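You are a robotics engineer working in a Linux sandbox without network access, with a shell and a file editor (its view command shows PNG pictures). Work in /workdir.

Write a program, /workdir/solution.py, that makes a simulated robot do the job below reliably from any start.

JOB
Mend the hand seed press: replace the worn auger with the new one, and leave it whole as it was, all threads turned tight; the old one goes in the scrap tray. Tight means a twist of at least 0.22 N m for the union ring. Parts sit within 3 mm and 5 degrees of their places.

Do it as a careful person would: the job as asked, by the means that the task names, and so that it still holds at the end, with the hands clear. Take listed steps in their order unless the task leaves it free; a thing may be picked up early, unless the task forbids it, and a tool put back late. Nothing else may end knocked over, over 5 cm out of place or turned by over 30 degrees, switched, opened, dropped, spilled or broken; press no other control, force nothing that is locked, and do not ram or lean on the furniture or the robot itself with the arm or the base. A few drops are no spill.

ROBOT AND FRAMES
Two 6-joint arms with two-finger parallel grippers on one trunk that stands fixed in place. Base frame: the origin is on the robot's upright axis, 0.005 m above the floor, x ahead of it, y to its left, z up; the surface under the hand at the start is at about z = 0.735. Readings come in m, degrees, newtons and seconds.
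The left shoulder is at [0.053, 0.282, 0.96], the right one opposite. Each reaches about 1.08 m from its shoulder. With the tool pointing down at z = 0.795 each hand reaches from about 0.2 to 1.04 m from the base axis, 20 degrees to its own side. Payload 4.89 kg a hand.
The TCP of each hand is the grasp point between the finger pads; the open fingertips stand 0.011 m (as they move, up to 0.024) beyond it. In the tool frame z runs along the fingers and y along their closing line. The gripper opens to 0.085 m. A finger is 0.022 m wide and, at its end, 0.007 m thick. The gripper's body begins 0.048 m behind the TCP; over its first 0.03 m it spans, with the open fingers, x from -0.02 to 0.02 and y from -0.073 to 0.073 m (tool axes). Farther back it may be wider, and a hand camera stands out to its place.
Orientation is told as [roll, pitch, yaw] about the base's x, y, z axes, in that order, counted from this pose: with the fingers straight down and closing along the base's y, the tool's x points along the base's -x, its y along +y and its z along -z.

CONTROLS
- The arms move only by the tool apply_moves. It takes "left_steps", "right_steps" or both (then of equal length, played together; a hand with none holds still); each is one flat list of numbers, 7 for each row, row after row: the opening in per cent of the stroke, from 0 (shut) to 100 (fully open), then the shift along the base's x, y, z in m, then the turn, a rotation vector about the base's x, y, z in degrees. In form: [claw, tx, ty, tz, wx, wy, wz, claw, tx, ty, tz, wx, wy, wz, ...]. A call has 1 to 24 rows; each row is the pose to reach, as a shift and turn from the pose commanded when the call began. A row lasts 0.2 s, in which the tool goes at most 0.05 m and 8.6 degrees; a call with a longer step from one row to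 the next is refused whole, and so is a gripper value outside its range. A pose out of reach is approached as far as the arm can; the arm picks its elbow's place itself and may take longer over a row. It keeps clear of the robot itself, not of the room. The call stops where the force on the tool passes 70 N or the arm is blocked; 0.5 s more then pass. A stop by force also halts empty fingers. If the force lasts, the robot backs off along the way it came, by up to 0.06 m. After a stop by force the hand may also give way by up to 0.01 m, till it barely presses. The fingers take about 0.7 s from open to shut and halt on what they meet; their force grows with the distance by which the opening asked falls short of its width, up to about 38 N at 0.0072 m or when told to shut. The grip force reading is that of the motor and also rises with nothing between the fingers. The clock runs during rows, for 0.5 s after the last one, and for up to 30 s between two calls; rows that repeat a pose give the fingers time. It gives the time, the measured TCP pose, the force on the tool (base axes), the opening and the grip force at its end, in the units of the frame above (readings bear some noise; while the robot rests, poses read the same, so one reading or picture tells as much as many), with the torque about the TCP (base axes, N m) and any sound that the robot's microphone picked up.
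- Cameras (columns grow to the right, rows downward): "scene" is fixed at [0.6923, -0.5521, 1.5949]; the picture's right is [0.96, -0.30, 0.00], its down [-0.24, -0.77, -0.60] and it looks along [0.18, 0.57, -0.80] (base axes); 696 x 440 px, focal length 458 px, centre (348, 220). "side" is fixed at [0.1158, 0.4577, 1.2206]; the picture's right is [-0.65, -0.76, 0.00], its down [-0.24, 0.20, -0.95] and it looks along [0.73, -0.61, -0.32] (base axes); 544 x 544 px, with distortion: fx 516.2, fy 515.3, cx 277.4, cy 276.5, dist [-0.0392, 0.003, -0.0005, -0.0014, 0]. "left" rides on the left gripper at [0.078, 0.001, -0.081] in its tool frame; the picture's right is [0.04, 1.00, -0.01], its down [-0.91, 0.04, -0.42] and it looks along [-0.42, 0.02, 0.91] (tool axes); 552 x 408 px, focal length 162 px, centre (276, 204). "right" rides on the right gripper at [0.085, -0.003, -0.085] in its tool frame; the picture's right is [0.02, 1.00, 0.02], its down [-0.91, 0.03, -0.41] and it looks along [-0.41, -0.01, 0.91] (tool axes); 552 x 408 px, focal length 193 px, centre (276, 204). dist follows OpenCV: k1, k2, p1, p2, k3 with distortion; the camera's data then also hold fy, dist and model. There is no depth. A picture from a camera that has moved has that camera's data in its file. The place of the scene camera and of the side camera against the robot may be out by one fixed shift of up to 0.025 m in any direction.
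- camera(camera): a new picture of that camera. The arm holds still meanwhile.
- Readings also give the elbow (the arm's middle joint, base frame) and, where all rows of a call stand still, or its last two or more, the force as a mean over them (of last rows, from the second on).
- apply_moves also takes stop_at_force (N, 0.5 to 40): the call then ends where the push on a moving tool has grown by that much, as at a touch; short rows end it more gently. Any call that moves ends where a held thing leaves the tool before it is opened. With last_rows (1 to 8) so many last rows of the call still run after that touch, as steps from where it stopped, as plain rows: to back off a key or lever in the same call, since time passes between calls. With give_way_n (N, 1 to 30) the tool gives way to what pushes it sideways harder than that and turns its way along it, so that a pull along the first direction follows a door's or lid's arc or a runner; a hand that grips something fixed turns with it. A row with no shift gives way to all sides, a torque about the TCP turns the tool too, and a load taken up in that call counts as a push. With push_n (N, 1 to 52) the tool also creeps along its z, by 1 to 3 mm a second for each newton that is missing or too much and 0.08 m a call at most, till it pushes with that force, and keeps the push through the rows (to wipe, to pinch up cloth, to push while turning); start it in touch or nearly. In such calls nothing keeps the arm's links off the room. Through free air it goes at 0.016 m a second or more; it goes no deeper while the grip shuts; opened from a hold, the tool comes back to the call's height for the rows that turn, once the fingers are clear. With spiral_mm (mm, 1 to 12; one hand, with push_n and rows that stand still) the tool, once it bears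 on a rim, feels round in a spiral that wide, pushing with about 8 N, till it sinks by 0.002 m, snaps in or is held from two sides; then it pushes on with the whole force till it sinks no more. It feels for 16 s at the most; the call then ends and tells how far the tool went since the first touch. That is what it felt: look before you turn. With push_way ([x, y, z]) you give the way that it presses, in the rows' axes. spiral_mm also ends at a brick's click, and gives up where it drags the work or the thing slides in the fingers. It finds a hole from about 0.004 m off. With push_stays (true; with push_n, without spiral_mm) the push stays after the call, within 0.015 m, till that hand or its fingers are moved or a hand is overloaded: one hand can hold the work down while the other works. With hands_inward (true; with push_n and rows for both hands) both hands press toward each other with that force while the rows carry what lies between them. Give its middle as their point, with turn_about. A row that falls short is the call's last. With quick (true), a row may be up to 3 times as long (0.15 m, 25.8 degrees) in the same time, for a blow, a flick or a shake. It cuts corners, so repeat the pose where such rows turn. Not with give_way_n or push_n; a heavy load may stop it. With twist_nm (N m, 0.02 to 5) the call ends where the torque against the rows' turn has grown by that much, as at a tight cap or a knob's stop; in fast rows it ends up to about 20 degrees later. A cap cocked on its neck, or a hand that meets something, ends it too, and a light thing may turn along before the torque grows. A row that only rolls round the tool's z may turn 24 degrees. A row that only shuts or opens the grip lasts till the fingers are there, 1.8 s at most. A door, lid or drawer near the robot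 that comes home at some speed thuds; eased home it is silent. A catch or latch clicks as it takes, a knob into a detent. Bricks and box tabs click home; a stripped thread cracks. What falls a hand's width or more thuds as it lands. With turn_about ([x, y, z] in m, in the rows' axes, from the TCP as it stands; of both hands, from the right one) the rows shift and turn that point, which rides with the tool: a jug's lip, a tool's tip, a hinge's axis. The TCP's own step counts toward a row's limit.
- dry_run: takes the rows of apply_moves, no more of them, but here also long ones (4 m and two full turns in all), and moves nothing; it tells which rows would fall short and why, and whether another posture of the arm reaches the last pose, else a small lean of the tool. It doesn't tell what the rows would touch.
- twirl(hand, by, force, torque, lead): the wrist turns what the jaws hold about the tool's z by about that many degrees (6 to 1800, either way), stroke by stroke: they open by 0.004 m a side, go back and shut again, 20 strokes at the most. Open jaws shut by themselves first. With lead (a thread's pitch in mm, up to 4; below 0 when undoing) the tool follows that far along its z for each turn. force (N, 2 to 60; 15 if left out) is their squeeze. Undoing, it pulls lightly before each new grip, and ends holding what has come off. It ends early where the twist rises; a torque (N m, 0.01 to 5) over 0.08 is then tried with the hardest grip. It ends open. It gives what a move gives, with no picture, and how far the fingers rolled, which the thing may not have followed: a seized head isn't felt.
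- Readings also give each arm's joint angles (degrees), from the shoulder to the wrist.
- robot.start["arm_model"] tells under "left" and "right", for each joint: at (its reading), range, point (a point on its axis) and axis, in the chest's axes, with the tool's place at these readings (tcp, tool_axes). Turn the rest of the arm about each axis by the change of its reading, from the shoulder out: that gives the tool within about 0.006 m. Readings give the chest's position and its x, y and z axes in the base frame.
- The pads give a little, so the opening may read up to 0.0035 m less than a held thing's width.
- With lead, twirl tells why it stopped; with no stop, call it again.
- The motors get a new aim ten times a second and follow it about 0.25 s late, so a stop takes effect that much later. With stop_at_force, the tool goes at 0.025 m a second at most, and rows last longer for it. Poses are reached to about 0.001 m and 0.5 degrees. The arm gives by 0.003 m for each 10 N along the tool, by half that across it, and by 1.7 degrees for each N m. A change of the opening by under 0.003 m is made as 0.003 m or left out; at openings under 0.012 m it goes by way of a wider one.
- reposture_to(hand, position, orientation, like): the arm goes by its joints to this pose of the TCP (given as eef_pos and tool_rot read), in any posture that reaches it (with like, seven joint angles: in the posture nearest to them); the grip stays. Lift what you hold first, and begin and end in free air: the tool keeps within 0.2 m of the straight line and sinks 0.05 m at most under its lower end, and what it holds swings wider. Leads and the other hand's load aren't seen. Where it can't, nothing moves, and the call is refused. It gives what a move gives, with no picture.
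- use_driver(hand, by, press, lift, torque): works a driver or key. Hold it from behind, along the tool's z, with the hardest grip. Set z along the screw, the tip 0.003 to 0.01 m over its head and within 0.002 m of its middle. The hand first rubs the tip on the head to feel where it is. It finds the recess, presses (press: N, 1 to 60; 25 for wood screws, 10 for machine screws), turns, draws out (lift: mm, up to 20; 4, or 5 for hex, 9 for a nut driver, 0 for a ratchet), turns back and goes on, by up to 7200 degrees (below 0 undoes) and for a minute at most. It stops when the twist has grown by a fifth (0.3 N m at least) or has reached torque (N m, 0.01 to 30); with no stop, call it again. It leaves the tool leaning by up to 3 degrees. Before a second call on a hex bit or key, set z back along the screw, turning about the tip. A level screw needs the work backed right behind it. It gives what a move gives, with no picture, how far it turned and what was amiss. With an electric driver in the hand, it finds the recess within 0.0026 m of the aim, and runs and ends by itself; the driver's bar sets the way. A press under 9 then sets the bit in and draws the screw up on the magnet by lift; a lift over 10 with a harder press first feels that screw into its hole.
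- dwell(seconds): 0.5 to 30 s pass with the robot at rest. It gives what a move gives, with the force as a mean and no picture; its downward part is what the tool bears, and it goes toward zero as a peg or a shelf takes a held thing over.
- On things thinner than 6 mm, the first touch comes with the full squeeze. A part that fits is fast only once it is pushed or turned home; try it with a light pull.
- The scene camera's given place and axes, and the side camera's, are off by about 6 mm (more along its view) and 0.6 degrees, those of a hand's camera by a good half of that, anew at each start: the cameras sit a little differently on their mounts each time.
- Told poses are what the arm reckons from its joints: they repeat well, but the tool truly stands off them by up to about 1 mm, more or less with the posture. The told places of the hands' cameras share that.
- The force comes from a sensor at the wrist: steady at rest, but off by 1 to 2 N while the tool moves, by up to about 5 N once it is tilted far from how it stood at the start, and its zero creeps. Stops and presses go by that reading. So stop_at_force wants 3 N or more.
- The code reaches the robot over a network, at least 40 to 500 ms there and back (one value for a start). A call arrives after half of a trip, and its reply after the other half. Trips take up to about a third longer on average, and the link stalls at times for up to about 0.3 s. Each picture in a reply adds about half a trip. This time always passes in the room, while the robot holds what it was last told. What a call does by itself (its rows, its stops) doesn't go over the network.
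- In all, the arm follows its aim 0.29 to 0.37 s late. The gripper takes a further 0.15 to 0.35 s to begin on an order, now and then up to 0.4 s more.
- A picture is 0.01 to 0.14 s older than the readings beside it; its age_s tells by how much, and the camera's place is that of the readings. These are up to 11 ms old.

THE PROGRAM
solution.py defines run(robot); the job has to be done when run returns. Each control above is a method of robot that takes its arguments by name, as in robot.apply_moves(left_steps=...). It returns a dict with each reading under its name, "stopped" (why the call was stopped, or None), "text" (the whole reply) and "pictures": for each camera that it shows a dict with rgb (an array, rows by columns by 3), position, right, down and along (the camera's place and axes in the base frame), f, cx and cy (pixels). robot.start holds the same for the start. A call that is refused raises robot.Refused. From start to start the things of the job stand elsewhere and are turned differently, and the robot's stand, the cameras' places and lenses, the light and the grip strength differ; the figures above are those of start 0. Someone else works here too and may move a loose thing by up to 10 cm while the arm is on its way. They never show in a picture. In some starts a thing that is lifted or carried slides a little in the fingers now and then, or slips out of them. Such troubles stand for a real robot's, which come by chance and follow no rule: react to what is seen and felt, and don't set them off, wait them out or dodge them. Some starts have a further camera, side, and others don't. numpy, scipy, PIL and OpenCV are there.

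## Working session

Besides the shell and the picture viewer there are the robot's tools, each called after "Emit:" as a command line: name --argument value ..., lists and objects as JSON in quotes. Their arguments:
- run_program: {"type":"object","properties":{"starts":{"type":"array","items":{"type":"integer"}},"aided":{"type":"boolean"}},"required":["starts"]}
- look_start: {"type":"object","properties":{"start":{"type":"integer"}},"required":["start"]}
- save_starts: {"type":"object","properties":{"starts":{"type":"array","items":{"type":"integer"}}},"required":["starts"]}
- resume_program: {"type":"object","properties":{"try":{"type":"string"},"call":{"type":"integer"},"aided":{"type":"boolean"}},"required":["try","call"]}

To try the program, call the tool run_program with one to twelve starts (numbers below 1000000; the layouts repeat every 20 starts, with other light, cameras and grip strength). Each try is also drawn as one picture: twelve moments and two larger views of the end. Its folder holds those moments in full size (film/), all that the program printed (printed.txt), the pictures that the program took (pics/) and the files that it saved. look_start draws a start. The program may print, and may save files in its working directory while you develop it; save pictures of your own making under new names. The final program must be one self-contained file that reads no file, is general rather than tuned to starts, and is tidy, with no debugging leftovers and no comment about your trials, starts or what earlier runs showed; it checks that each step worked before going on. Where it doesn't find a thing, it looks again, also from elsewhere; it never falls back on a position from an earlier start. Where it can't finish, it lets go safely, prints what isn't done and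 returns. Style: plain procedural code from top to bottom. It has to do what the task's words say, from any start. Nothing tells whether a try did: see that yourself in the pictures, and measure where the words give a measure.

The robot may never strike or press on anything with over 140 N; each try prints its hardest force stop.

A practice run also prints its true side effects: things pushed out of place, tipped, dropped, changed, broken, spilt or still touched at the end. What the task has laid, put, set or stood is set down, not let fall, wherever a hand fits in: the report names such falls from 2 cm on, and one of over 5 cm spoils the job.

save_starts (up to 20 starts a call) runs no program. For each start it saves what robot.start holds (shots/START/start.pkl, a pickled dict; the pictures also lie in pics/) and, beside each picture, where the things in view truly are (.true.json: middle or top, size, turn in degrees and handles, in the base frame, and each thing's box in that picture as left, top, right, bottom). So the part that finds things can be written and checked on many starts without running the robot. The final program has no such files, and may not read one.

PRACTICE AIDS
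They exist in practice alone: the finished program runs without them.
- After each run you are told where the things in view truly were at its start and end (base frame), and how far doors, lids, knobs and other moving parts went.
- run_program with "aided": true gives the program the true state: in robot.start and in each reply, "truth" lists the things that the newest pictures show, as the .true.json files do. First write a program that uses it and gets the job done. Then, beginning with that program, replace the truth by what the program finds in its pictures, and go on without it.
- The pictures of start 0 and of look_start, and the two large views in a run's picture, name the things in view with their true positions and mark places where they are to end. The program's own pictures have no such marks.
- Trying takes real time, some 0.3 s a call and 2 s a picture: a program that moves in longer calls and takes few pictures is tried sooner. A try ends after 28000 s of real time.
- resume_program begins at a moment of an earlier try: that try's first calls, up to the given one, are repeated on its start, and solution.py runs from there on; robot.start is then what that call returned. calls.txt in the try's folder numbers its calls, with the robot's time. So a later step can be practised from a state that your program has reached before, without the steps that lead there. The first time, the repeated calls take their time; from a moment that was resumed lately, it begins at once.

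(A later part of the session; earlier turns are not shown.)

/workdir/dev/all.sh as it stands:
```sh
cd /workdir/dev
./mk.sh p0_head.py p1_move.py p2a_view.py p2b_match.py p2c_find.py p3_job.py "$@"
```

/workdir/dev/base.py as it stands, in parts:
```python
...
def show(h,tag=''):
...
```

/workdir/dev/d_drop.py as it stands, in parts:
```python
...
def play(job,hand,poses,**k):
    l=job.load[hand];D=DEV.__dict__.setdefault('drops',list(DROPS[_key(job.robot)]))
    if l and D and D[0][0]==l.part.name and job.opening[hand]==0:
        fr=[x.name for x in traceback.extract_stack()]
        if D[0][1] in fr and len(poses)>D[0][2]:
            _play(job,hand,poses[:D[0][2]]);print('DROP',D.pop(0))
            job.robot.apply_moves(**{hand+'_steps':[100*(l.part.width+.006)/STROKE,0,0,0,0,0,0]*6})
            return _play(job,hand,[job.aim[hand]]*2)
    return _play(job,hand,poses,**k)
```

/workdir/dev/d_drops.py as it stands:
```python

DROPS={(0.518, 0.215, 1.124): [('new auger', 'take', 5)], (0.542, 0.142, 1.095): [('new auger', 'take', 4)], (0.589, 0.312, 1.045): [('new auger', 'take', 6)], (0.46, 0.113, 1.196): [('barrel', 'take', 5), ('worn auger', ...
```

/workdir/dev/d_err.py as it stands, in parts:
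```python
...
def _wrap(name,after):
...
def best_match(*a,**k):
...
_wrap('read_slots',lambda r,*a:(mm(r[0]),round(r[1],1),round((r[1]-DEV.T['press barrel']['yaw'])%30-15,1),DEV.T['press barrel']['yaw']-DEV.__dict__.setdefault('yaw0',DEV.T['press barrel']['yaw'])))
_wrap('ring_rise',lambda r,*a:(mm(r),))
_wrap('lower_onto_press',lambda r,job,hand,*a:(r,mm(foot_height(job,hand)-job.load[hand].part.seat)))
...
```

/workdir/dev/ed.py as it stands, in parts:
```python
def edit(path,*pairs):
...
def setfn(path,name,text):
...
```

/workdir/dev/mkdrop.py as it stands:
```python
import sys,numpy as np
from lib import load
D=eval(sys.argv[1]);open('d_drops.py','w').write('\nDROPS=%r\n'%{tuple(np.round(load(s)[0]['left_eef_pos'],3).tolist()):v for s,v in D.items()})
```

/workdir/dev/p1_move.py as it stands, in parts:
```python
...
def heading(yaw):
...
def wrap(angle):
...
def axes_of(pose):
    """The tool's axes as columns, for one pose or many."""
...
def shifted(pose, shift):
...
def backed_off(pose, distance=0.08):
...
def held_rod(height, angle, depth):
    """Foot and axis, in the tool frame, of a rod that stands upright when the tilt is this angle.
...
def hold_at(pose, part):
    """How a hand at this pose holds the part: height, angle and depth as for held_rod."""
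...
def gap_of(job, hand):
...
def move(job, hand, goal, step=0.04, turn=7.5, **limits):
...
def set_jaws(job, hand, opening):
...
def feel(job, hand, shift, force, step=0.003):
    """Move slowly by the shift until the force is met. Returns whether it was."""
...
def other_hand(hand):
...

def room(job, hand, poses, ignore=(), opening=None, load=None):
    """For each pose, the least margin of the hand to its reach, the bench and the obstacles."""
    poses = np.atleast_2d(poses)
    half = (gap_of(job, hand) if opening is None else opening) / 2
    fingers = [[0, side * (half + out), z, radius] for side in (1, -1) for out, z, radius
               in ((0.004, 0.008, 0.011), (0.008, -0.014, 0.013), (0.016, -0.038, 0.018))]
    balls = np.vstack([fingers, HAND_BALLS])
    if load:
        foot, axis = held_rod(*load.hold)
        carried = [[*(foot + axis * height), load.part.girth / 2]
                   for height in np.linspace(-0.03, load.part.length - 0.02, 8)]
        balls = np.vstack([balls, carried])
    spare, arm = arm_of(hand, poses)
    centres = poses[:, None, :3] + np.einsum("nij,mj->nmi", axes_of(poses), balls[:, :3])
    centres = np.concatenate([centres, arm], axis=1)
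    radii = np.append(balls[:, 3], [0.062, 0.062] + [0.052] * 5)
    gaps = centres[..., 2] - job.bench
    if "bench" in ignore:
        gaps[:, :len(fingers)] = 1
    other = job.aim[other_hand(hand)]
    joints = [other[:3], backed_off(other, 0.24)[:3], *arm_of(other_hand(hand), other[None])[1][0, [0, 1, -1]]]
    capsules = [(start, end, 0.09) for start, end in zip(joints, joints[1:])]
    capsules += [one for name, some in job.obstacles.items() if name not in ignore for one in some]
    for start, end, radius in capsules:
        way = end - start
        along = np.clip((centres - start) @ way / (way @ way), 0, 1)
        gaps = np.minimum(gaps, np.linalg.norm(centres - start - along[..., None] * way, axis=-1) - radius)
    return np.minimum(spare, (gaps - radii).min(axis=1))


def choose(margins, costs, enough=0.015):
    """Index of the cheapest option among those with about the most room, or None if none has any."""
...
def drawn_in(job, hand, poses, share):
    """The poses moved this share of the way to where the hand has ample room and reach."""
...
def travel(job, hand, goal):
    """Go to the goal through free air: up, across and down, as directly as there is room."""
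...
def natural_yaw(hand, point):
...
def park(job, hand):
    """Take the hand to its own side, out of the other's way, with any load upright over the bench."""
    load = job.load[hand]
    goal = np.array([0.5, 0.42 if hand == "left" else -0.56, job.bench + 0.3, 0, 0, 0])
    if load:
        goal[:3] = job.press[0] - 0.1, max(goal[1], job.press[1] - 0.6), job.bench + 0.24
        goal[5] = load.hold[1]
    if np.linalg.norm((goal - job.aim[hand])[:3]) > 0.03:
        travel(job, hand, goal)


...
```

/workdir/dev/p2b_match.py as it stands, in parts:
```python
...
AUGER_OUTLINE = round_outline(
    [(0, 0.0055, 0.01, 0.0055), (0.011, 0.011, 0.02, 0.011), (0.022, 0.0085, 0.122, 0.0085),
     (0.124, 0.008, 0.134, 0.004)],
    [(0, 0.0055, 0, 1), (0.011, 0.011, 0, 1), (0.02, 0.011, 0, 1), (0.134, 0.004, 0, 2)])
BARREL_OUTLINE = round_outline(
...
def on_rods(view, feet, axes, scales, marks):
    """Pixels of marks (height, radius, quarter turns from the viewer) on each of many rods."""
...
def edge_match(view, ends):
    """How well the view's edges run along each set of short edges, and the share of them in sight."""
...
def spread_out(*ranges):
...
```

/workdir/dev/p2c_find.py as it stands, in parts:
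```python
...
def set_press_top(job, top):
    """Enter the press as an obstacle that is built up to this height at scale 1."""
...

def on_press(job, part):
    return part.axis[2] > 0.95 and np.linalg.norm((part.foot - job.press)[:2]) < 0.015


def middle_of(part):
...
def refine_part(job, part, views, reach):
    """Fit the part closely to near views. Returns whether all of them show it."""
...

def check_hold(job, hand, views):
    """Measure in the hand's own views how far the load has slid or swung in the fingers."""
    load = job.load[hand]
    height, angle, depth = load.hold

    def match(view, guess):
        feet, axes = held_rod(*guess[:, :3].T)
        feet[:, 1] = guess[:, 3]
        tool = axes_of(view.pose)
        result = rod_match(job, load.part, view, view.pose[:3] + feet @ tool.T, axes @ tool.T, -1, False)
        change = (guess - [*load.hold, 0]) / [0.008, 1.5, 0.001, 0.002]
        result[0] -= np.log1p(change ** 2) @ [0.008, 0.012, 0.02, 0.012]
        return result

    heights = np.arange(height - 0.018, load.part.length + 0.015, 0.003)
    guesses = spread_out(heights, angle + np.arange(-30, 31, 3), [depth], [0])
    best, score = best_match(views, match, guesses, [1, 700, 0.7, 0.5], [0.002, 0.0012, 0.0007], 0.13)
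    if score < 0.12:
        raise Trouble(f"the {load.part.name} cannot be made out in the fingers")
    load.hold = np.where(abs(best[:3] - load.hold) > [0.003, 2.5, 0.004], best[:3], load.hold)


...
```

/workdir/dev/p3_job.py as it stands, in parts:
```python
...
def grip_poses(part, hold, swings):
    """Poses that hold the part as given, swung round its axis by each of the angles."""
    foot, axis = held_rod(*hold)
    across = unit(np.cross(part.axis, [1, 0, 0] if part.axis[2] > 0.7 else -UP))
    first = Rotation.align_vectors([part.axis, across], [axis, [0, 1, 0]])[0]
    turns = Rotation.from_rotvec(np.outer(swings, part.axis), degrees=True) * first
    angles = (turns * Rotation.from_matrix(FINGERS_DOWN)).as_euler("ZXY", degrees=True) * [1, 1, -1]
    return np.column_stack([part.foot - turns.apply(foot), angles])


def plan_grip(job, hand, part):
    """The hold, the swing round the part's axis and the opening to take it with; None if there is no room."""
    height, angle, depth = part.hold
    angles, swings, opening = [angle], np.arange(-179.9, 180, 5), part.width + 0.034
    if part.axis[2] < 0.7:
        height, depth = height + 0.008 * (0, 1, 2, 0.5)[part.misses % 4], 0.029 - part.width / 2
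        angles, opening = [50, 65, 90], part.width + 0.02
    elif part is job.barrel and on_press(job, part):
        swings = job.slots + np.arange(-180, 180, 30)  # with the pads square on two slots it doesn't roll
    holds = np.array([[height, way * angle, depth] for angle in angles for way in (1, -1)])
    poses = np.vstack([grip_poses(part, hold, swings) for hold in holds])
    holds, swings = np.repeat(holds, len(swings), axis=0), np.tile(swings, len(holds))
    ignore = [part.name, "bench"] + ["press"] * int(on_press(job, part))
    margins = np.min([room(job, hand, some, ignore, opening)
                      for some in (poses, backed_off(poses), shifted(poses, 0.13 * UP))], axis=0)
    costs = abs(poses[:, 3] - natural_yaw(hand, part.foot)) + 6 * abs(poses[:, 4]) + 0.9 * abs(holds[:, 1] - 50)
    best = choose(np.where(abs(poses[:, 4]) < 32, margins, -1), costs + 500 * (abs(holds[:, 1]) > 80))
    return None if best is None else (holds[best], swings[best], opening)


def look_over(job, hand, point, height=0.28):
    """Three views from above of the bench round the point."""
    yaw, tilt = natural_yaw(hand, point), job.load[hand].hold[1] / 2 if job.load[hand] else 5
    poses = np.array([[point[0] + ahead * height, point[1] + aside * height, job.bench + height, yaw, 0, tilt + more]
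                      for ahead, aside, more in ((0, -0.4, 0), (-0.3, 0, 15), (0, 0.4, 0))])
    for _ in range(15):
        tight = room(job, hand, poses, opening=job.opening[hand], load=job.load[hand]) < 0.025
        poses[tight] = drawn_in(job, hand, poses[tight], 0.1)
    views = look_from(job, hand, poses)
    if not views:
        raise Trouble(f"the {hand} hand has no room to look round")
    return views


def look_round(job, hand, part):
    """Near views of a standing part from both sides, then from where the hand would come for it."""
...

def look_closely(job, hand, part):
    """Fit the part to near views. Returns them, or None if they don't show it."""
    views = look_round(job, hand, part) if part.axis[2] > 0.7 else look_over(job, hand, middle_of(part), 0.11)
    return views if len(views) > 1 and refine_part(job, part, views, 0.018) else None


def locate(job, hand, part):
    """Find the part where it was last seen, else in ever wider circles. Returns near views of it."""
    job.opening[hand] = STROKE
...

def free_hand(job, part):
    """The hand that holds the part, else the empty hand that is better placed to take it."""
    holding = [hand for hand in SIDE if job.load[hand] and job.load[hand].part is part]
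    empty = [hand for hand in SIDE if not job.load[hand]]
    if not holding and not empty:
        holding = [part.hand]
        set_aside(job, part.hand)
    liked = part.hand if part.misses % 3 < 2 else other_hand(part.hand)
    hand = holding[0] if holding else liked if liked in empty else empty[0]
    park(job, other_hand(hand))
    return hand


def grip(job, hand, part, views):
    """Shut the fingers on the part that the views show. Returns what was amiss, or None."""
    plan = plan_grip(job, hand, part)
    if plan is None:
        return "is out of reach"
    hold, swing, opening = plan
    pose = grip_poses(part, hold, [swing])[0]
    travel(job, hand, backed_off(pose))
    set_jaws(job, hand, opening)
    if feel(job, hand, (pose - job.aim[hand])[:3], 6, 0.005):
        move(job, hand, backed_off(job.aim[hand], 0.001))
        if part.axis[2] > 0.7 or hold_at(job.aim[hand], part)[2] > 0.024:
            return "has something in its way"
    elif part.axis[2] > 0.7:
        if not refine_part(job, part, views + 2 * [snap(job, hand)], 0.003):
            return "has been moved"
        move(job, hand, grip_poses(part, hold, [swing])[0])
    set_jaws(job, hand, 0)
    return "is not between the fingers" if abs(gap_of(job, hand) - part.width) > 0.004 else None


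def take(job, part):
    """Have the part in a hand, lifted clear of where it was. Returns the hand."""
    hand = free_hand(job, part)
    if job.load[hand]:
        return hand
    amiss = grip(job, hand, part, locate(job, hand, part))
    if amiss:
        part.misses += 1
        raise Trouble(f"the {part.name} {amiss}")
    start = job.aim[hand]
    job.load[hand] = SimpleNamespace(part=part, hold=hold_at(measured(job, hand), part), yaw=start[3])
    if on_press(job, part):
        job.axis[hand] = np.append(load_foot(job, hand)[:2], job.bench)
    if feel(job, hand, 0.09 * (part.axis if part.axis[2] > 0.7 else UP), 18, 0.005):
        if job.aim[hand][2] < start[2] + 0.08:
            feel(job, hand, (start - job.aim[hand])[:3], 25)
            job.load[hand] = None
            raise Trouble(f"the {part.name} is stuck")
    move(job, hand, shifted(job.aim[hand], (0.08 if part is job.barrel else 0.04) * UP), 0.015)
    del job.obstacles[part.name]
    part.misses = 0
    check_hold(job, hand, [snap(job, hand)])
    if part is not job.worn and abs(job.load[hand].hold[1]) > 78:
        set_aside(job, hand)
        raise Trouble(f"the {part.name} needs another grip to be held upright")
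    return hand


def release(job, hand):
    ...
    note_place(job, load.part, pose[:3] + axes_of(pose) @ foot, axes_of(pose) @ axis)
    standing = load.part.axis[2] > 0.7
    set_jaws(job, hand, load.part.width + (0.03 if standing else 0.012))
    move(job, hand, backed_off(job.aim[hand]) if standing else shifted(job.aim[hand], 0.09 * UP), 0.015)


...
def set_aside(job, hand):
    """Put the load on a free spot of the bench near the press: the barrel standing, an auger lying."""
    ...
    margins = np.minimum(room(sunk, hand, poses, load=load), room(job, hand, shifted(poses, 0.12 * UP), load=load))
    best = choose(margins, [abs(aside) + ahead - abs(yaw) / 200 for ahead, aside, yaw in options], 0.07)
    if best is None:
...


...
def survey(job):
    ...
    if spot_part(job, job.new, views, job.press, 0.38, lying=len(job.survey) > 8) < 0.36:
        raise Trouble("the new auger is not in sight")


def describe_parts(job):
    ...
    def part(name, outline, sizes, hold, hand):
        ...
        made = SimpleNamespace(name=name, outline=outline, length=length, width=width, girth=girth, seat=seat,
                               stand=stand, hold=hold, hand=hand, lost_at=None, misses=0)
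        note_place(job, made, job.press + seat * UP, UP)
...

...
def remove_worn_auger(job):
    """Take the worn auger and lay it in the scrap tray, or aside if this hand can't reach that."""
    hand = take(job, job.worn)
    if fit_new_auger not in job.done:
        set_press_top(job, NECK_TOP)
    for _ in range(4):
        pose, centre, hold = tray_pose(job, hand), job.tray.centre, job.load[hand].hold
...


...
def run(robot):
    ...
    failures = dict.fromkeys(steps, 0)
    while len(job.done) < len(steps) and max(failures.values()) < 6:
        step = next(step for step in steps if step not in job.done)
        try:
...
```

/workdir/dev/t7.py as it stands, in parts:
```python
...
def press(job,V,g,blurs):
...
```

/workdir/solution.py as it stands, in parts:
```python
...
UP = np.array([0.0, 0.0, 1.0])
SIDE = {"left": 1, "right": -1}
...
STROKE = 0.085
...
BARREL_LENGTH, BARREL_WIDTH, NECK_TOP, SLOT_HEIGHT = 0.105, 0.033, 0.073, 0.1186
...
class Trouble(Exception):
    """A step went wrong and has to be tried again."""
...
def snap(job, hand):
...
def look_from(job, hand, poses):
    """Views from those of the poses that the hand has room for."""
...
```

```bash
cd /workdir/dev && cat ed.py && cat > e1.py <<'E'
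from ed import *
edit('p2b_match.py','''    [(0, 0.0055, 0.01, 0.0055), (0.011, 0.011, 0.02, 0.011), (0.022, 0.0085, 0.122, 0.0085),
     (0.124, 0.008, 0.134, 0.004)],
    [(0, 0.0055, 0, 1), (0.011, 0.011, 0, 1), (0.02, 0.011, 0, 1), (0.134, 0.004, 0, 2)])''','''    [(0, 0.0055, 0.012, 0.0055), (0.014, 0.0105, 0.021, 0.0105), (0.023, 0.0085, 0.124, 0.0085),
     (0.126, 0.008, 0.134, 0.004)],
    [(0, 0.0055, 0, 1), (0.014, 0.0105, 0, 1), (0.021, 0.0105, 0, 1.4), (0.134, 0.004, 0, 1)])''')
setfn('p3_job.py','plan_grip','''def fits_press(part, holds):
    """Which of the holds let the hand stand the part on the press."""
    return (holds[..., 0] > part.hold[0] - 0.009) & (holds[..., 1] < 72) & (holds[..., 1] > -95)


def plan_grip(job, hand, part):
    """The hold, the swing round the part's axis and the opening to take it with; None if there is no room."""
    height, angle, depth = part.hold
    heights, angles, swings = [height], [angle, -angle], np.arange(-179.9, 180, 5)
    opening, leeway = part.width + 0.034, 0
    if not stands(part):
        heights, angles = np.arange(0.022, part.length - 0.018, 0.01), [50, 63, 90, 115, -50, -63, -90, -115]
        depth, opening, leeway = 0.012, part.width + 0.016, 0.006
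    elif part is job.barrel and on_press(job, part):
        swings = job.slots + np.arange(-180, 180, 30)  # with the pads square on two slots it doesn't roll
    holds = spread_out(heights, angles, [depth])
    poses = np.vstack([grip_poses(part, hold, swings) for hold in holds])
    usable = (abs(poses[:, 4]) < 32) & (abs(poses[:, 5]) < 90)
    holds, swings, poses = np.repeat(holds, len(swings), 0)[usable], np.tile(swings, len(holds))[usable], poses[usable]
    ignore = [part.name, "bench"] + ["press"] * int(on_press(job, part))
    margins = np.min([room(job, hand, some, ignore, opening, leeway=leeway)
                      for some in (poses, backed_off(poses), shifted(poses, 0.13 * UP))], axis=0)
    costs = abs(poses[:, 3] - natural_yaw(hand, part.foot)) + 8 * abs(poses[:, 4]) + 2000 * abs(holds[:, 0] - height)
    if part is job.worn and not stands(part):
        costs += 2 * abs(poses[:, 5])
    else:
        costs += 0.9 * abs(holds[:, 1] - 60) + 400 * ~fits_press(part, holds)
    costs += sum(500 * np.exp(-np.linalg.norm(poses[:, :3] - point, axis=1) / 0.02) for point in part.blocked_at)
    best = choose(margins, costs, 0.015 - 1.5 * leeway)
    return None if best is None else (holds[best], swings[best], opening)
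''')
setfn('p3_job.py','look_over','''def look_over(job, hand, point, height=0.28, swing=0):
    """Three views from above of the bench round the point, from higher up or nearer by where room is short."""
    yaw, load = natural_yaw(hand, point) + swing, job.load[hand]
    poses = np.array([[*(point + ahead * heading(yaw) + aside * heading(yaw + 90))[:2], job.bench + height, yaw, 0, tilt]
                      for ahead, aside, tilt in ((0.03, -0.08, 0), (-0.04, 0, 15), (0.03, 0.08, 0))])
    for _ in range(20):
        tight, low = room(job, hand, poses, opening=job.opening[hand], load=load) < 0.025, poses[:, 2] < job.bench + 0.2
        poses[tight & low, 2] += 0.02
        poses[tight & ~low] = drawn_in(job, hand, poses[tight & ~low], 0.1)
    views = look_from(job, hand, poses + [0, 0, 0, 0, 0, 25 * bool(load)])
    if not views:
        raise Trouble(f"the {hand} hand has no room to look round")
    return views
''')
setfn('p3_job.py','look_closely','''def look_closely(job, hand, part):
    """Fit the part to near views. Returns them, or None if they don't show it."""
    if stands(part):
        views = look_round(job, hand, part)
    else:
        views = look_over(job, hand, middle_of(part), 0.11, (0, 50, -50)[part.misses % 3])
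    return views if len(views) > 1 and refine_part(job, part, views, 0.018) else None
''')
setfn('p3_job.py','free_hand','''def free_hand(job, part):
    """The hand that holds the part, else an empty one: after several misses, mostly the nearer one."""
    holding = [hand for hand in SIDE if job.load[hand] and job.load[hand].part is part]
    hand = holding[0] if holding else other_hand(part.hand) if job.load[part.hand] else part.hand
    if part.misses > 2 and not holding:
        nearer = "left" if middle_of(part)[1] > 0 else "right"
        hand = nearer if part.misses % 3 < 2 else other_hand(nearer)
    park(job, other_hand(hand))
    if job.load[hand] and not holding:
        set_aside(job, hand)
    return hand
''')
setfn('p3_job.py','grip','''def grip(job, hand, part, views):
    """Shut the fingers on the part that the views show. Returns what was amiss, or None."""
    plan = plan_grip(job, hand, part)
    if plan is None:
        return "is out of reach"
    hold, swing, opening = plan
    pose = grip_poses(part, hold, [swing])[0]
    travel(job, hand, backed_off(pose))
    set_jaws(job, hand, opening)
    if feel(job, hand, (pose - job.aim[hand])[:3], 6, 0.005 if stands(part) else 0.003):
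        move(job, hand, backed_off(job.aim[hand], 0.002))
        if stands(part) or hold_at(job.aim[hand], part)[2] > 0.021 + 0.005 * abs(np.cos(np.radians(hold[1]))):
            part.blocked_at.append(pose[:3])
            return "has something in its way"
    elif stands(part):
        if not refine_part(job, part, views + 2 * [snap(job, hand)], 0.003) and not part.misses:
            return "may have been moved"
        move(job, hand, grip_poses(part, hold, [swing])[0])
    set_jaws(job, hand, 0)
    return "is not between the fingers" if abs(gap_of(job, hand) - part.width) > 0.004 else None
''')
edit('p3_job.py','''(part.axis if part.axis[2] > 0.7 else UP)''','''(part.axis if stands(part) else UP)''',
'''    part.misses = 0
    check_hold(job, hand, [snap(job, hand)])
    if part is not job.worn and abs(job.load[hand].hold[1]) > 78:''','''    part.misses, part.blocked_at = 0, []
    view = snap(job, hand)
    if not stands(part):
        check_ends(job, hand, view)
    check_hold(job, hand, [view])
    if part is not job.worn and not fits_press(part, job.load[hand].hold):''',
'''    standing = load.part.axis[2] > 0.7
    set_jaws(job, hand, load.part.width + (0.03 if standing else 0.012))
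    move(job, hand, backed_off(job.aim[hand]) if standing else shifted(job.aim[hand], 0.09 * UP), 0.015)''','''    set_jaws(job, hand, load.part.width + (0.03 if stands(load.part) else 0.012))
    move(job, hand, backed_off(job.aim[hand]) if stands(load.part) else shifted(job.aim[hand], 0.09 * UP), 0.015)''',
'''[1, 0, 0] if part.axis[2] > 0.7 else -UP''','''[1, 0, 0] if stands(part) else -UP''',
'''lost_at=None, misses=0)''','''lost_at=None, misses=0, blocked_at=[])''',
'''    best = choose(margins, [abs(aside) + ahead - abs(yaw) / 200 for ahead, aside, yaw in options], 0.07)''',
'''    margins = np.minimum(margins, np.linalg.norm((poses[:, :3] - job.holder)[:, :2], axis=1) - 0.14)
    best = choose(margins, [abs(aside) + ahead - abs(yaw) / 200 for ahead, aside, yaw in options], 0.07)''',
'''        raise Trouble("the new auger is not in sight")
''','''        raise Trouble("the new auger is not in sight")
    job.holder = job.new.foot
''',
'''    hand = take(job, job.worn)
    if fit_new_auger not in job.done:
        set_press_top(job, NECK_TOP)
''','''    mended = tighten_ring in job.done
    if job.worn.misses > 1 and not on_press(job, job.worn) and not mended:
        return  # it is out of the press, and easier to get at once both hands are free
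    hand = take(job, job.worn)
    if not mended:
        set_press_top(job, NECK_TOP)
''','max(failures.values()) < 6','max(failures.values()) < 9')
edit('p1_move.py','''def room(job, hand, poses, ignore=(), opening=None, load=None):
    """For each pose, the least margin of the hand to its reach, the bench and the obstacles."""''','''def room(job, hand, poses, ignore=(), opening=None, load=None, leeway=0.0):
    """For each pose, the least margin of the hand to its reach, the bench and the obstacles.

    The fingers are taken to be slimmer by the leeway.
    """''','''z, radius] for side in (1, -1) for out, z, radius''','''z, radius - leeway] for side in (1, -1) for out, z, radius''',
'''        goal[5] = load.hold[1]''','''        goal[5] = np.clip(load.hold[1], -70, 70)''')
edit('p2c_find.py','''def on_press(job, part):''','''def stands(part):
    return part.axis[2] > 0.7


def on_press(job, part):''','''def check_hold(job, hand, views):''','''def is_reversed(job, part, views, foot, axis):
    """Whether the ends of a part that has been lying fit the views better the other way round."""
    ends = part.outline[abs(part.outline[:, 0, 0] * job.scale / part.length - 0.5) > 0.33]

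    def score(start, way):
        def match(view, feet):
            return edge_match(view, on_rods(view, feet, way, job.scale, ends))

        guesses = start + np.outer(np.arange(-0.012, 0.0121, 0.001), way)
        return best_match(views, match, guesses, [0.5, 0.5, 0.5], [0.0012, 0.0007], 0.15)[1]

    return score(foot + axis * part.length, -axis) > score(foot, axis)


def check_ends(job, hand, view):
    """See which way round the load is in the fingers."""
    load, tool = job.load[hand], axes_of(view.pose)
    foot, axis = held_rod(*load.hold)
    if is_reversed(job, load.part, [view], view.pose[:3] + tool @ foot, tool @ axis):
        load.hold = np.array([load.part.length - load.hold[0], wrap(load.hold[1] + 180), load.hold[2]])


def check_hold(job, hand, views):''')
edit('d_drop.py','[100*(l.part.width+.006)/STROKE,0,0,0,0,0,0]*6','[100*(l.part.width+.04)/STROKE,0,0,0,0,0,0]*8')
edit('d_err.py',"_wrap('ring_rise'","_wrap('is_reversed',lambda r,*a:(r,))\n_wrap('plan_grip',lambda r,job,hand,part:(hand,r))\n_wrap('ring_rise'")
E
python e1.py && python - <<'E'
import json,glob
print(json.load(open(glob.glob('/workdir/shots/2/pics/*scene.true.json')[0]))['things'][0])
E
python mkdrop.py "{0:[('new auger','travel',1)],1:[('new auger','travel',4)],2:[('worn auger','travel',6),('new auger','travel',3)],3:[('new auger','travel',2)],4:[('worn auger','travel',8),('new auger','travel',4)],5:[('new auger','take',17)],6:[('new auger','take',17)],18:[('worn auger','travel',1),('new auger','take',17)]}" && sh all.sh d_log.py d_err.py d_drops.py d_drop.py && python -c "import ast;ast.parse(open('/workdir/solution.py').read())"
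```

```text
def edit(path,*pairs):
    s=open(path).read()
    for a,b in zip(pairs[::2],pairs[1::2]):
        assert s.count(a)==1,(s.count(a),a);s=s.replace(a,b)
    open(path,'w').write(s)
def setfn(path,name,text):
    import re
    s=open(path).read();a=s.index('\ndef '+name+'(')+1
    m=re.search(r'\n\n+(?=def |# -----|[A-Z_]+ = )',s[a:]);b=a+m.start() if m else len(s.rstrip())
    s=s[:a]+text.strip('\n')+s[b:] if text else s[:a].rstrip('\n')+s[b:]
    open(path,'w').write(s)
{'name': 'new auger', 'centre': [0.666, 0.093, 0.814], 'size': [0.023, 0.023, 0.136], 'yaw': 7.0, 'tilt': 0, 'foot_top_z': [0.745, 0.882], 'box': [339, 346, 357, 396]}
1524 ../solution.py
```

Emit:
run_program --starts '[0,1,2,3,4,5,6,18]' --aided true

```text
start 0: the program ran to its end; ended at 794 s after 368 calls; force stops 0; side effects: none; picture: runs/020_start0/film.png
truly, at the start (base frame, m): new auger middle [0.795, 0.256, 0.818], turned -170.0 degrees; press barrel middle [0.774, 0.044, 0.869], turned -89.0 degrees; union ring middle [0.774, 0.044, 0.812], turned -89.0 degrees; scrap top [0.703, -0.181, 0.739], turned -119.0 degrees; scrap tray middle [0.703, -0.181, 0.751], turned -119.0 degrees
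truly, at the end (base frame, m): new auger middle [0.586, -0.329, 0.747], turned -135.0 degrees; press barrel middle [0.614, 0.093, 0.791], turned -15.0 degrees; union ring middle [0.613, 0.093, 0.746], turned -105.0 degrees; worn auger middle [0.704, -0.183, 0.751], turned -29.0 degrees; scrap top [0.703, -0.181, 0.739], turned -119.0 degrees; auger holder middle [0.77, 0.297, 0.76], turned -50.0 degrees
Trouble: the new auger slipped out of the fingers
Trouble: the new auger has something in its way
Trouble: the new auger has something in its way
Trouble: the new auger has something in its way
   INHAND CHANGED 565.7 new auger [-18.6   0.   73. ] tilt 63 yaw -152.0 tool [  0.6359  -0.3794   0.8727 -45.1776   0.1624 -74.3008] gap 0.0232
   INHAND CHANGED 571.8 new auger [ 3.7  0.  72.4] tilt 87 yaw -137.0 tool [  0.636   -0.3792   0.7645 -45.1142  -0.1055 -74.7004] gap 0.0232
Trouble: the new auger needs another grip to be held upright
Trouble: the new auger has something in its way
Trouble: the new auger has something in its way
Trouble: the new auger has something in its way
Trouble: the new auger has something in its way
Not done: fit the new auger; put the barrel back; tighten the union ring; leave the worn auger in the scrap tray

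start 1: the program ran to its end; ended at 567 s after 247 calls; force stops 0; side effects: none; picture: runs/020_start1/film.png
truly, at the start (base frame, m): new auger middle [0.792, 0.14, 0.82], turned -179.0 degrees; press barrel middle [0.669, 0.072, 0.867], turned -88.0 degrees; union ring middle [0.669, 0.072, 0.814], turned -88.0 degrees; scrap top [0.665, -0.125, 0.746], turned -63.0 degrees; scrap tray middle [0.665, -0.125, 0.76], turned -63.0 degrees
truly, at the end (base frame, m): new auger middle [0.511, 0.071, 0.753], turned -180.0 degrees; press barrel middle [0.509, -0.145, 0.795], turned -17.0 degrees; union ring middle [0.509, -0.146, 0.753], turned -144.0 degrees; worn auger middle [0.668, -0.126, 0.757], turned 27.0 degrees; scrap top [0.664, -0.126, 0.746], turned -63.0 degrees
   INHAND CHANGED 401.1 new auger [ 118.5 -109.6  198.6] tilt 94 yaw -153.0 tool [  0.7184   0.1034   0.9758 -39.5931   0.2566  50.1007] gap 0.0623
Trouble: the new auger slipped out of the fingers
Trouble: the left arm was stopped on its way (out of reach)
Trouble: the left arm was stopped on its way (out of reach)
Trouble: the left arm was stopped on its way (out of reach)
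Trouble: the left arm was stopped on its way (out of reach)
Trouble: the left arm was stopped on its way (out of reach)
Trouble: the left arm was stopped on its way (out of reach)
Trouble: the left arm was stopped on its way (out of reach)
Trouble: the left arm was stopped on its way (out of reach)
   MOVED 560.1 press barrel [0.509, -0.127, 0.803] [0.509, -0.145, 0.795] -14.0 -17.0 0
Not done: fit the new auger; put the barrel back; tighten the union ring; leave the worn auger in the scrap tray

start 2: the program ran to its end; ended at 886 s after 369 calls; force stops 0; side effects: none; picture: runs/020_start2/film.png
truly, at the start (base frame, m): new auger middle [0.666, 0.093, 0.814], turned 7.0 degrees; press barrel middle [0.77, -0.031, 0.862], turned -90.0 degrees; union ring middle [0.77, -0.031, 0.808], turned -90.0 degrees; scrap top [0.732, -0.277, 0.738], turned -72.0 degrees
truly, at the end (base frame, m): new auger middle [0.771, -0.03, 0.82], turned 180.0 degrees; press barrel middle [0.771, -0.031, 0.862], turned -90.0 degrees; union ring middle [0.77, -0.031, 0.808], turned 74.0 degrees; worn auger middle [0.734, -0.273, 0.749], turned 18.0 degrees; scrap top [0.732, -0.278, 0.738], turned -71.0 degrees; auger holder middle [0.662, 0.131, 0.758], turned -85.0 degrees
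DROP ('worn auger', 'travel', 6)
   INHAND CHANGED 329.8 worn auger [  35.2 -108.3  214.5] tilt 90 yaw 72.0 tool [ 0.7299 -0.0795  0.953  12.9215 -0.358  26.5006] gap 0.0629
   MOVED 329.8 press leaflet [1.014, -0.032, 0.867] [1.029, -0.033, 0.867] -103.0 -100.0 0
Trouble: the worn auger slipped out of the fingers
DROP ('new auger', 'travel', 3)
   INHAND CHANGED 459.1 new auger [219.1 -57.7  84.5] tilt 90 yaw 93.0 tool [  0.7069   0.0437   0.968  -36.8836  -0.3207  50.1011] gap 0.0629
Trouble: the new auger slipped out of the fingers
Trouble: the new auger needs another grip to be held upright
The press is mended.

start 3: the program ran to its end; ended at 589 s after 265 calls; force stops 0; side effects: sp barrel is still touched; picture: runs/020_start3/film.png
truly, at the start (base frame, m): new auger middle [0.829, 0.149, 0.827], turned 118.0 degrees; press barrel middle [0.744, -0.066, 0.876], turned -94.0 degrees; union ring middle [0.744, -0.066, 0.821], turned -94.0 degrees; scrap top [0.71, -0.315, 0.749], turned -102.0 degrees
truly, at the end (base frame, m): new auger middle [0.582, -0.065, 0.757], turned 0.0 degrees; press barrel middle [0.584, -0.066, 1.005], turned 166.0 degrees; union ring middle [0.583, -0.066, 0.95], turned 76.0 degrees; worn auger middle [0.708, -0.313, 0.761], turned -12.0 degrees; scrap top [0.71, -0.315, 0.749], turned -102.0 degrees; scrap tray middle [0.71, -0.315, 0.763], turned -102.0 degrees; auger holder middle [0.83, 0.189, 0.77], turned -91.0 degrees
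Trouble: the new auger needs another grip to be held upright
Trouble: the new auger has something in its way
Trouble: the new auger has something in its way
Trouble: the new auger has something in its way
Trouble: the barrel does not come to rest where it should
Trouble: the barrel does not come to rest where it should
Trouble: the barrel does not come to rest where it should
Trouble: the barrel does not come to rest where it should
Trouble: the barrel does not come to rest where it should
Trouble: the barrel does not come to rest where it should
Trouble: the barrel does not come to rest where it should
Not done: fit the new auger; put the barrel back; tighten the union ring; leave the worn auger in the scrap tray

start 4: the program ran to its end; ended at 801 s after 353 calls; force stops 0; side effects: none; picture: runs/020_start4/film.png
truly, at the start (base frame, m): new auger middle [0.732, 0.18, 0.814], turned 171.0 degrees; press barrel middle [0.755, 0.045, 0.861], turned -89.0 degrees; union ring middle [0.755, 0.045, 0.808], turned -89.0 degrees; scrap top [0.659, -0.179, 0.74], turned -124.0 degrees; scrap tray middle [0.659, -0.179, 0.753], turned -124.0 degrees; auger holder middle [0.71, 0.211, 0.76], turned -54.0 degrees
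truly, at the end (base frame, m): new auger middle [0.755, 0.045, 0.82], turned 2.0 degrees; press barrel middle [0.755, 0.045, 0.861], turned -90.0 degrees; union ring middle [0.755, 0.045, 0.808], turned -1.0 degrees; worn auger middle [0.659, -0.178, 0.751], turned 146.0 degrees; scrap top [0.659, -0.179, 0.74], turned -124.0 degrees; auger holder middle [0.71, 0.211, 0.76], turned -54.0 degrees
DROP ('worn auger', 'travel', 8)
   INHAND CHANGED 312.7 worn auger [ -8.7   1.  196.7] tilt 90 yaw 81.0 tool [ 0.6684 -0.0271  0.9454 18.3     0.      9.8   ] gap 0.0623
Trouble: the worn auger slipped out of the fingers
   INHAND CHANGED 375.1 press barrel [0.7 0.6 2.6] tilt 1 yaw -102.0 tool [ 0.6555 -0.5546  0.9962  0.0528  0.1291 49.8002] gap 0.032
   INHAND CHANGED 400.6 press barrel [3.6 0.6 2.5] tilt 6 yaw -104.0 tool [ 0.6554 -0.5546  0.9964  0.0528  0.1291 49.8002] gap 0.0315
DROP ('new auger', 'travel', 4)
   INHAND CHANGED 433.2 new auger [170.3  75.6 142.3] tilt 90 yaw -48.0 tool [  0.7427   0.1049   0.9699 -39.5      0.      50.2   ] gap 0.0623
Trouble: the new auger slipped out of the fingers
   INHAND CHANGED 566.8 press barrel [ 3.1 -0.6  5. ] tilt 0 yaw -90.0 tool [ 0.7536  0.0452  0.8667 14.3414  0.1414 45.0002] gap 0.0633
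The press is mended.

start 5: the program ran to its end; ended at 792 s after 379 calls; force stops 0; side effects: none; picture: runs/020_start5/film.png
truly, at the start (base frame, m): new auger middle [0.733, 0.172, 0.826], turned 38.0 degrees; press barrel middle [0.75, -0.039, 0.875], turned -94.0 degrees; union ring middle [0.75, -0.039, 0.821], turned -94.0 degrees; scrap top [0.66, -0.269, 0.751], turned -146.0 degrees; scrap tray middle [0.66, -0.269, 0.764], turned -146.0 degrees; auger holder middle [0.753, 0.178, 0.771], turned -117.0 degrees
truly, at the end (base frame, m): new auger middle [0.562, 0.286, 0.758], turned 168.0 degrees; press barrel middle [0.589, -0.038, 0.801], turned 166.0 degrees; union ring middle [0.589, -0.039, 0.758], turned 59.0 degrees; worn auger middle [0.658, -0.265, 0.762], turned 124.0 degrees; scrap top [0.66, -0.269, 0.751], turned -146.0 degrees; scrap tray middle [0.66, -0.269, 0.764], turned -146.0 degrees
   INHAND CHANGED 363.4 new auger [224.7  81.6   1. ] tilt 90 yaw -12.0 tool [ 0.7272  0.1728  0.9302 -9.8236  0.0645 49.8   ] gap 0.0632
   INHAND CHANGED 365.4 new auger [249.2  82.7 -28.4] tilt 90 yaw 168.0 tool [ 0.7277  0.1732  0.9299 -9.8236  0.0645 49.8   ] gap 0.0
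Trouble: the new auger slipped out of the fingers
Trouble: the new auger has something in its way
Trouble: the new auger has something in its way
Trouble: the new auger has something in its way
Trouble: the new auger has something in its way
Trouble: the new auger is out of reach
Trouble: the new auger has something in its way
Trouble: the new auger has something in its way
Trouble: the new auger has something in its way
Not done: fit the new auger; put the barrel back; tighten the union ring; leave the worn auger in the scrap tray

start 6: the program ran to its end; ended at 703 s after 349 calls; force stops 0; side effects: none; picture: runs/020_start6/film.png
truly, at the start (base frame, m): new auger middle [0.926, 0.003, 0.812], turned 112.0 degrees; press barrel middle [0.793, -0.056, 0.856], turned -95.0 degrees; union ring middle [0.793, -0.056, 0.807], turned -95.0 degrees; scrap top [0.787, -0.275, 0.745], turned -87.0 degrees
truly, at the end (base frame, m): new auger middle [0.793, -0.056, 0.818], turned 85.0 degrees; press barrel middle [0.794, -0.056, 0.856], turned -96.0 degrees; union ring middle [0.793, -0.056, 0.807], turned 6.0 degrees; worn auger middle [0.787, -0.276, 0.755], turned -177.0 degrees; scrap top [0.787, -0.275, 0.745], turned -87.0 degrees
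   INHAND CHANGED 260.7 worn auger [-58.3   3.8 207.8] tilt 90 yaw 163.0 tool [  0.6587  -0.0564   0.9656  75.6743  -0.1857 -21.8001] gap 0.0
Trouble: the worn auger slipped out of the fingers
DROP ('new auger', 'take', 17)
   INHAND CHANGED 355.8 new auger [77.7  2.1 70.7] tilt 0 yaw 97.0 tool [  0.9225   0.0036   0.917  -20.1037  -0.2603  49.4007] gap 0.0603
Trouble: the new auger slipped out of the fingers
Trouble: the worn auger was not yet in the scrap tray
The press is mended.

start 18: the program ran to its end; ended at 1377 s after 662 calls; force stops 1, the hardest at 76 N; side effects: sp worn was dropped, not set down; picture: runs/020_start18/film.png
truly, at the start (base frame, m): new auger middle [0.81, 0.336, 0.819], turned -99.0 degrees; press barrel middle [0.832, 0.14, 0.868], turned -89.0 degrees; union ring middle [0.832, 0.14, 0.814], turned -89.0 degrees; scrap top [0.721, -0.11, 0.744], turned -123.0 degrees; auger holder middle [0.81, 0.355, 0.764], turned -44.0 degrees; scrap tray middle [0.721, -0.11, 0.757], turned -123.0 degrees
truly, at the end (base frame, m): new auger middle [0.833, 0.139, 0.826], turned 0.0 degrees; press barrel middle [0.832, 0.14, 0.868], turned -87.0 degrees; union ring middle [0.832, 0.14, 0.814], turned -81.0 degrees; worn auger middle [0.981, 0.044, 0.752], turned 177.0 degrees; scrap top [0.721, -0.11, 0.744], turned -123.0 degrees; auger holder middle [0.81, 0.356, 0.764], turned -43.0 degrees
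Trouble: the new auger has something in its way
Trouble: the new auger needs another grip to be held upright
Trouble: the worn auger has something in its way
Trouble: the worn auger has something in its way
Trouble: the left arm was stopped on its way (stopped in row 8 (left hand): the force on the tool passed its limit at 76 N (the readings are from after the stop); the commanded pose is now the measure
Trouble: the worn auger is out of reach
Trouble: the worn auger has something in its way
Trouble: the worn auger has something in its way
Trouble: the worn auger is out of reach
Trouble: the worn auger has something in its way
Trouble: the worn auger has something in its way
Not done: leave the worn auger in the scrap tray
```

```bash
cd /workdir && grep -n -B14 -A2 -m1 "slipped" runs/020_start6/log.txt | cut -c1-250; echo; grep -n -B7 -A2 -m1 "slipped" runs/018_start2/log.txt | cut -c1-250; echo; grep -n -A12 "INHAND first.*worn" runs/018_start6/log.txt | cut -c1-200
```

```text
126-111 240.0 l grip/travel/play [0.7254, -0.0257, 0.8835] [0.2, -55.1, -24.8] F [0.0, 0.4, 1.3] M [0.0, 0.13, -0.01] g 0.0852 0.0
127-112 241.7 l grip/set_jaws/play [0.7255, -0.0257, 0.8835] [0.2, -55.1, -25.4] F [-0.2, 0.1, 1.3] M [0.02, 0.1, 0.03] g 0.0543 0.0
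128-113 245.8 l grip/feel/play [0.7845, -0.053, 0.8377] [0.2, -55.1, -25.4] F [-0.2, 0.3, 1.5] M [0.03, 0.12, 0.03] g 0.0543 0.1
129-114 245.8 PIC 18 grip left
130-# refine_part [0.47] worn auger [-0.  -0.9  0.9] tilt 0.2/0
131-115 247.2 l take/grip/play [0.7845, -0.053, 0.8379] [-0.1, -54.7, -25.1] F [-0.2, 0.0, 1.4] M [0.04, 0.1, 0.06] g 0.0543 0.1
132-116 248.9 l grip/set_jaws/play [0.7848, -0.0529, 0.8379] [-0.1, -54.6, -25.1] F [-0.4, 0.0, 1.3] M [0.05, 0.1, 0.06] g 0.0201 41.9
133-117 253.6 l take/feel/play [0.7853, -0.0532, 0.9287] [0.0, -54.6, -25.1] F [0.3, 0.1, -1.3] M [0.0, 0.08, 0.0] g 0.0201 42.1
134-   INHAND first 253.6 worn auger [10.6  0.2 19.1] tilt 0 yaw -95.0 tool [  0.7853  -0.0532   0.9287 -25.1      0.      54.6   ] gap 0.0201
135-118 255.1 l remove_worn_auger/take/play [0.7855, -0.0535, 0.968] [0.0, -54.6, -25.1] F [0.2, 0.2, -1.4] M [0.0, 0.07, 0.02] g 0.0201 41.7
136-119 255.1 PIC 19 take left
137-# check_hold [0.45] worn auger hold [-0.4 -0.2  0.2] err [-0.1 -0.4  1. ] 0
138-120 260.7 l look_from/travel/play [0.6587, -0.0564, 0.9656] [-0.2, 21.8, 75.6] F [-0.8, -0.8, -0.1] M [0.09, -0.12, 0.02] g 0.0 31.6 heard: thud stopped in row 24 (left hand): the held thing left the tool; the commanded pose is now the measured o
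139-   INHAND CHANGED 260.7 worn auger [-58.3   3.8 207.8] tilt 90 yaw 163.0 tool [  0.6587  -0.0564   0.9656  75.6743  -0.1857 -21.8001] gap 0.0
140:Trouble: the worn auger slipped out of the fingers
141-121 262.6 r withdraw/feel/play [0.6929, -0.56, 1.0018] [-0.3, -50.0, 0.2] F [2.5, 3.7, -3.0] M [-0.28, 0.28, -0.4] g 0.0291 42.2
142-# plan_grip [] left (array([ 0.0743, 55.    ,  0.011 ]), np.float64(-24.900000000000006), np.float64(0.05415597698118549))

138-   INHAND CHANGED 301.7 worn auger [30.5 -1.2 32. ] tilt 0 yaw -86.0 tool [  0.7619  -0.0274   0.8633 -14.9101  -0.2861  55.101 ] gap 0.0285
139-121 303.7 l take/feel/play [0.7622, -0.0275, 0.8643] [-0.5, -55.1, -14.5] F [-1.9, 3.8, 1.0] M [-0.28, -0.19, -0.35] g 0.0223 39.0
140-122 305.5 l remove_worn_auger/take/play [0.7613, -0.028, 0.9038] [-0.5, -55.0, -14.5] F [-1.5, 3.8, -3.0] M [-0.3, -0.17, -0.36] g 0.0223 38.3
141-123 305.5 PIC 19 take left
142-# check_hold [0.26] worn auger hold [23.7 -2.9  0.2] err [1.8 0.5 2.9] 0
143-124 309.0 l set_aside/travel/play [0.7649, 0.0952, 0.892] [-0.7, -15.7, 30.2] F [-0.3, 0.7, 0.0] M [-0.09, -0.06, -0.02] g 0.0 31.2 stopped in row 9 (left hand): the held thing left the tool; the commanded pose is now the measured one
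144-   INHAND CHANGED 309.0 worn auger [106.2 -10.4 113.6] tilt 92 yaw 175.0 tool [ 0.7649  0.0952  0.892  30.0106 -0.6739 15.7011] gap 0.0
145:Trouble: the worn auger slipped out of the fingers
146-125 311.0 l withdraw/set_jaws/play [0.7652, 0.0952, 0.8918] [-0.6, -15.6, 30.2] F [0.2, 1.4, 0.4] M [-0.19, 0.03, -0.03] g 0.04 0.1
147-   MOVED 311.0 worn auger [0.709, 0.049, 0.754] [0.7, 0.051, 0.747] 175.0 -52.0 89

130:   INHAND first 251.6 worn auger [11.2  0.1 18.4] tilt 0 yaw -95.0 tool [  0.7852  -0.0544   0.9278 -25.0634  -0.1153  54.8002] gap 0.0201
131-118 253.1 l remove_worn_auger/take/play [0.7852, -0.054, 0.9677] [-0.2, -54.8, -24.9] F [0.6, -0.2, -1.4] M [0.03, 0.1, 0.02] g 0.0201 42.4
132-119 253.1 PIC 19 take left
133-# check_hold [0.38] worn auger hold [ 0.1 -0.2 -0.1] err [ 0.6 -0.6  0.4] 0
134-120 258.9 l look_from/travel/play [0.6553, -0.0611, 0.9631] [0.3, 26.3, 81.3] F [-0.9, -0.2, -2.1] M [0.04, -0.15, 0.05] g 0.0201 41.8
135-121 261.8 l look_from/travel/play [0.7057, -0.1952, 0.9246] [0.0, 35.0, 92.8] F [-0.8, -0.5, -2.1] M [0.05, -0.12, 0.07] g 0.0201 41.7
136-122 261.8 PIC 20 remove_worn_auger left
137-123 264.0 l remove_worn_auger/travel/play [0.7859, -0.2556, 0.8653] [0.2, 35.3, 93.3] F [-0.6, -0.9, -2.2] M [0.09, -0.11, 0.05] g 0.0201 41.7
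138-124 264.0 PIC 21 remove_worn_auger left
139-# check_hold [0.36] worn auger hold [ 0.1 -0.2 -0.1] err [0.2 0.  0.4] 90
140-# find_tray [0.58] True [0.5 0.5 0.9] -0.4
141-125 266.2 l remove_worn_auger/set_down/play [0.7847, -0.2557, 0.825] [0.2, 35.3, 93.3] F [-0.5, -0.9, -1.3] M [0.16, -0.1, 0.06] g 0.0201 41.8
142-126 271.1 l set_down/feel/play [0.7851, -0.2565, 0.7718] [0.2, 35.4, 93.3] F [-1.4, -0.5, 0.9] M [0.18, -0.14, 0.05] g 0.0201 41.5 stopped in row 22 (left hand): TOUCH t
```

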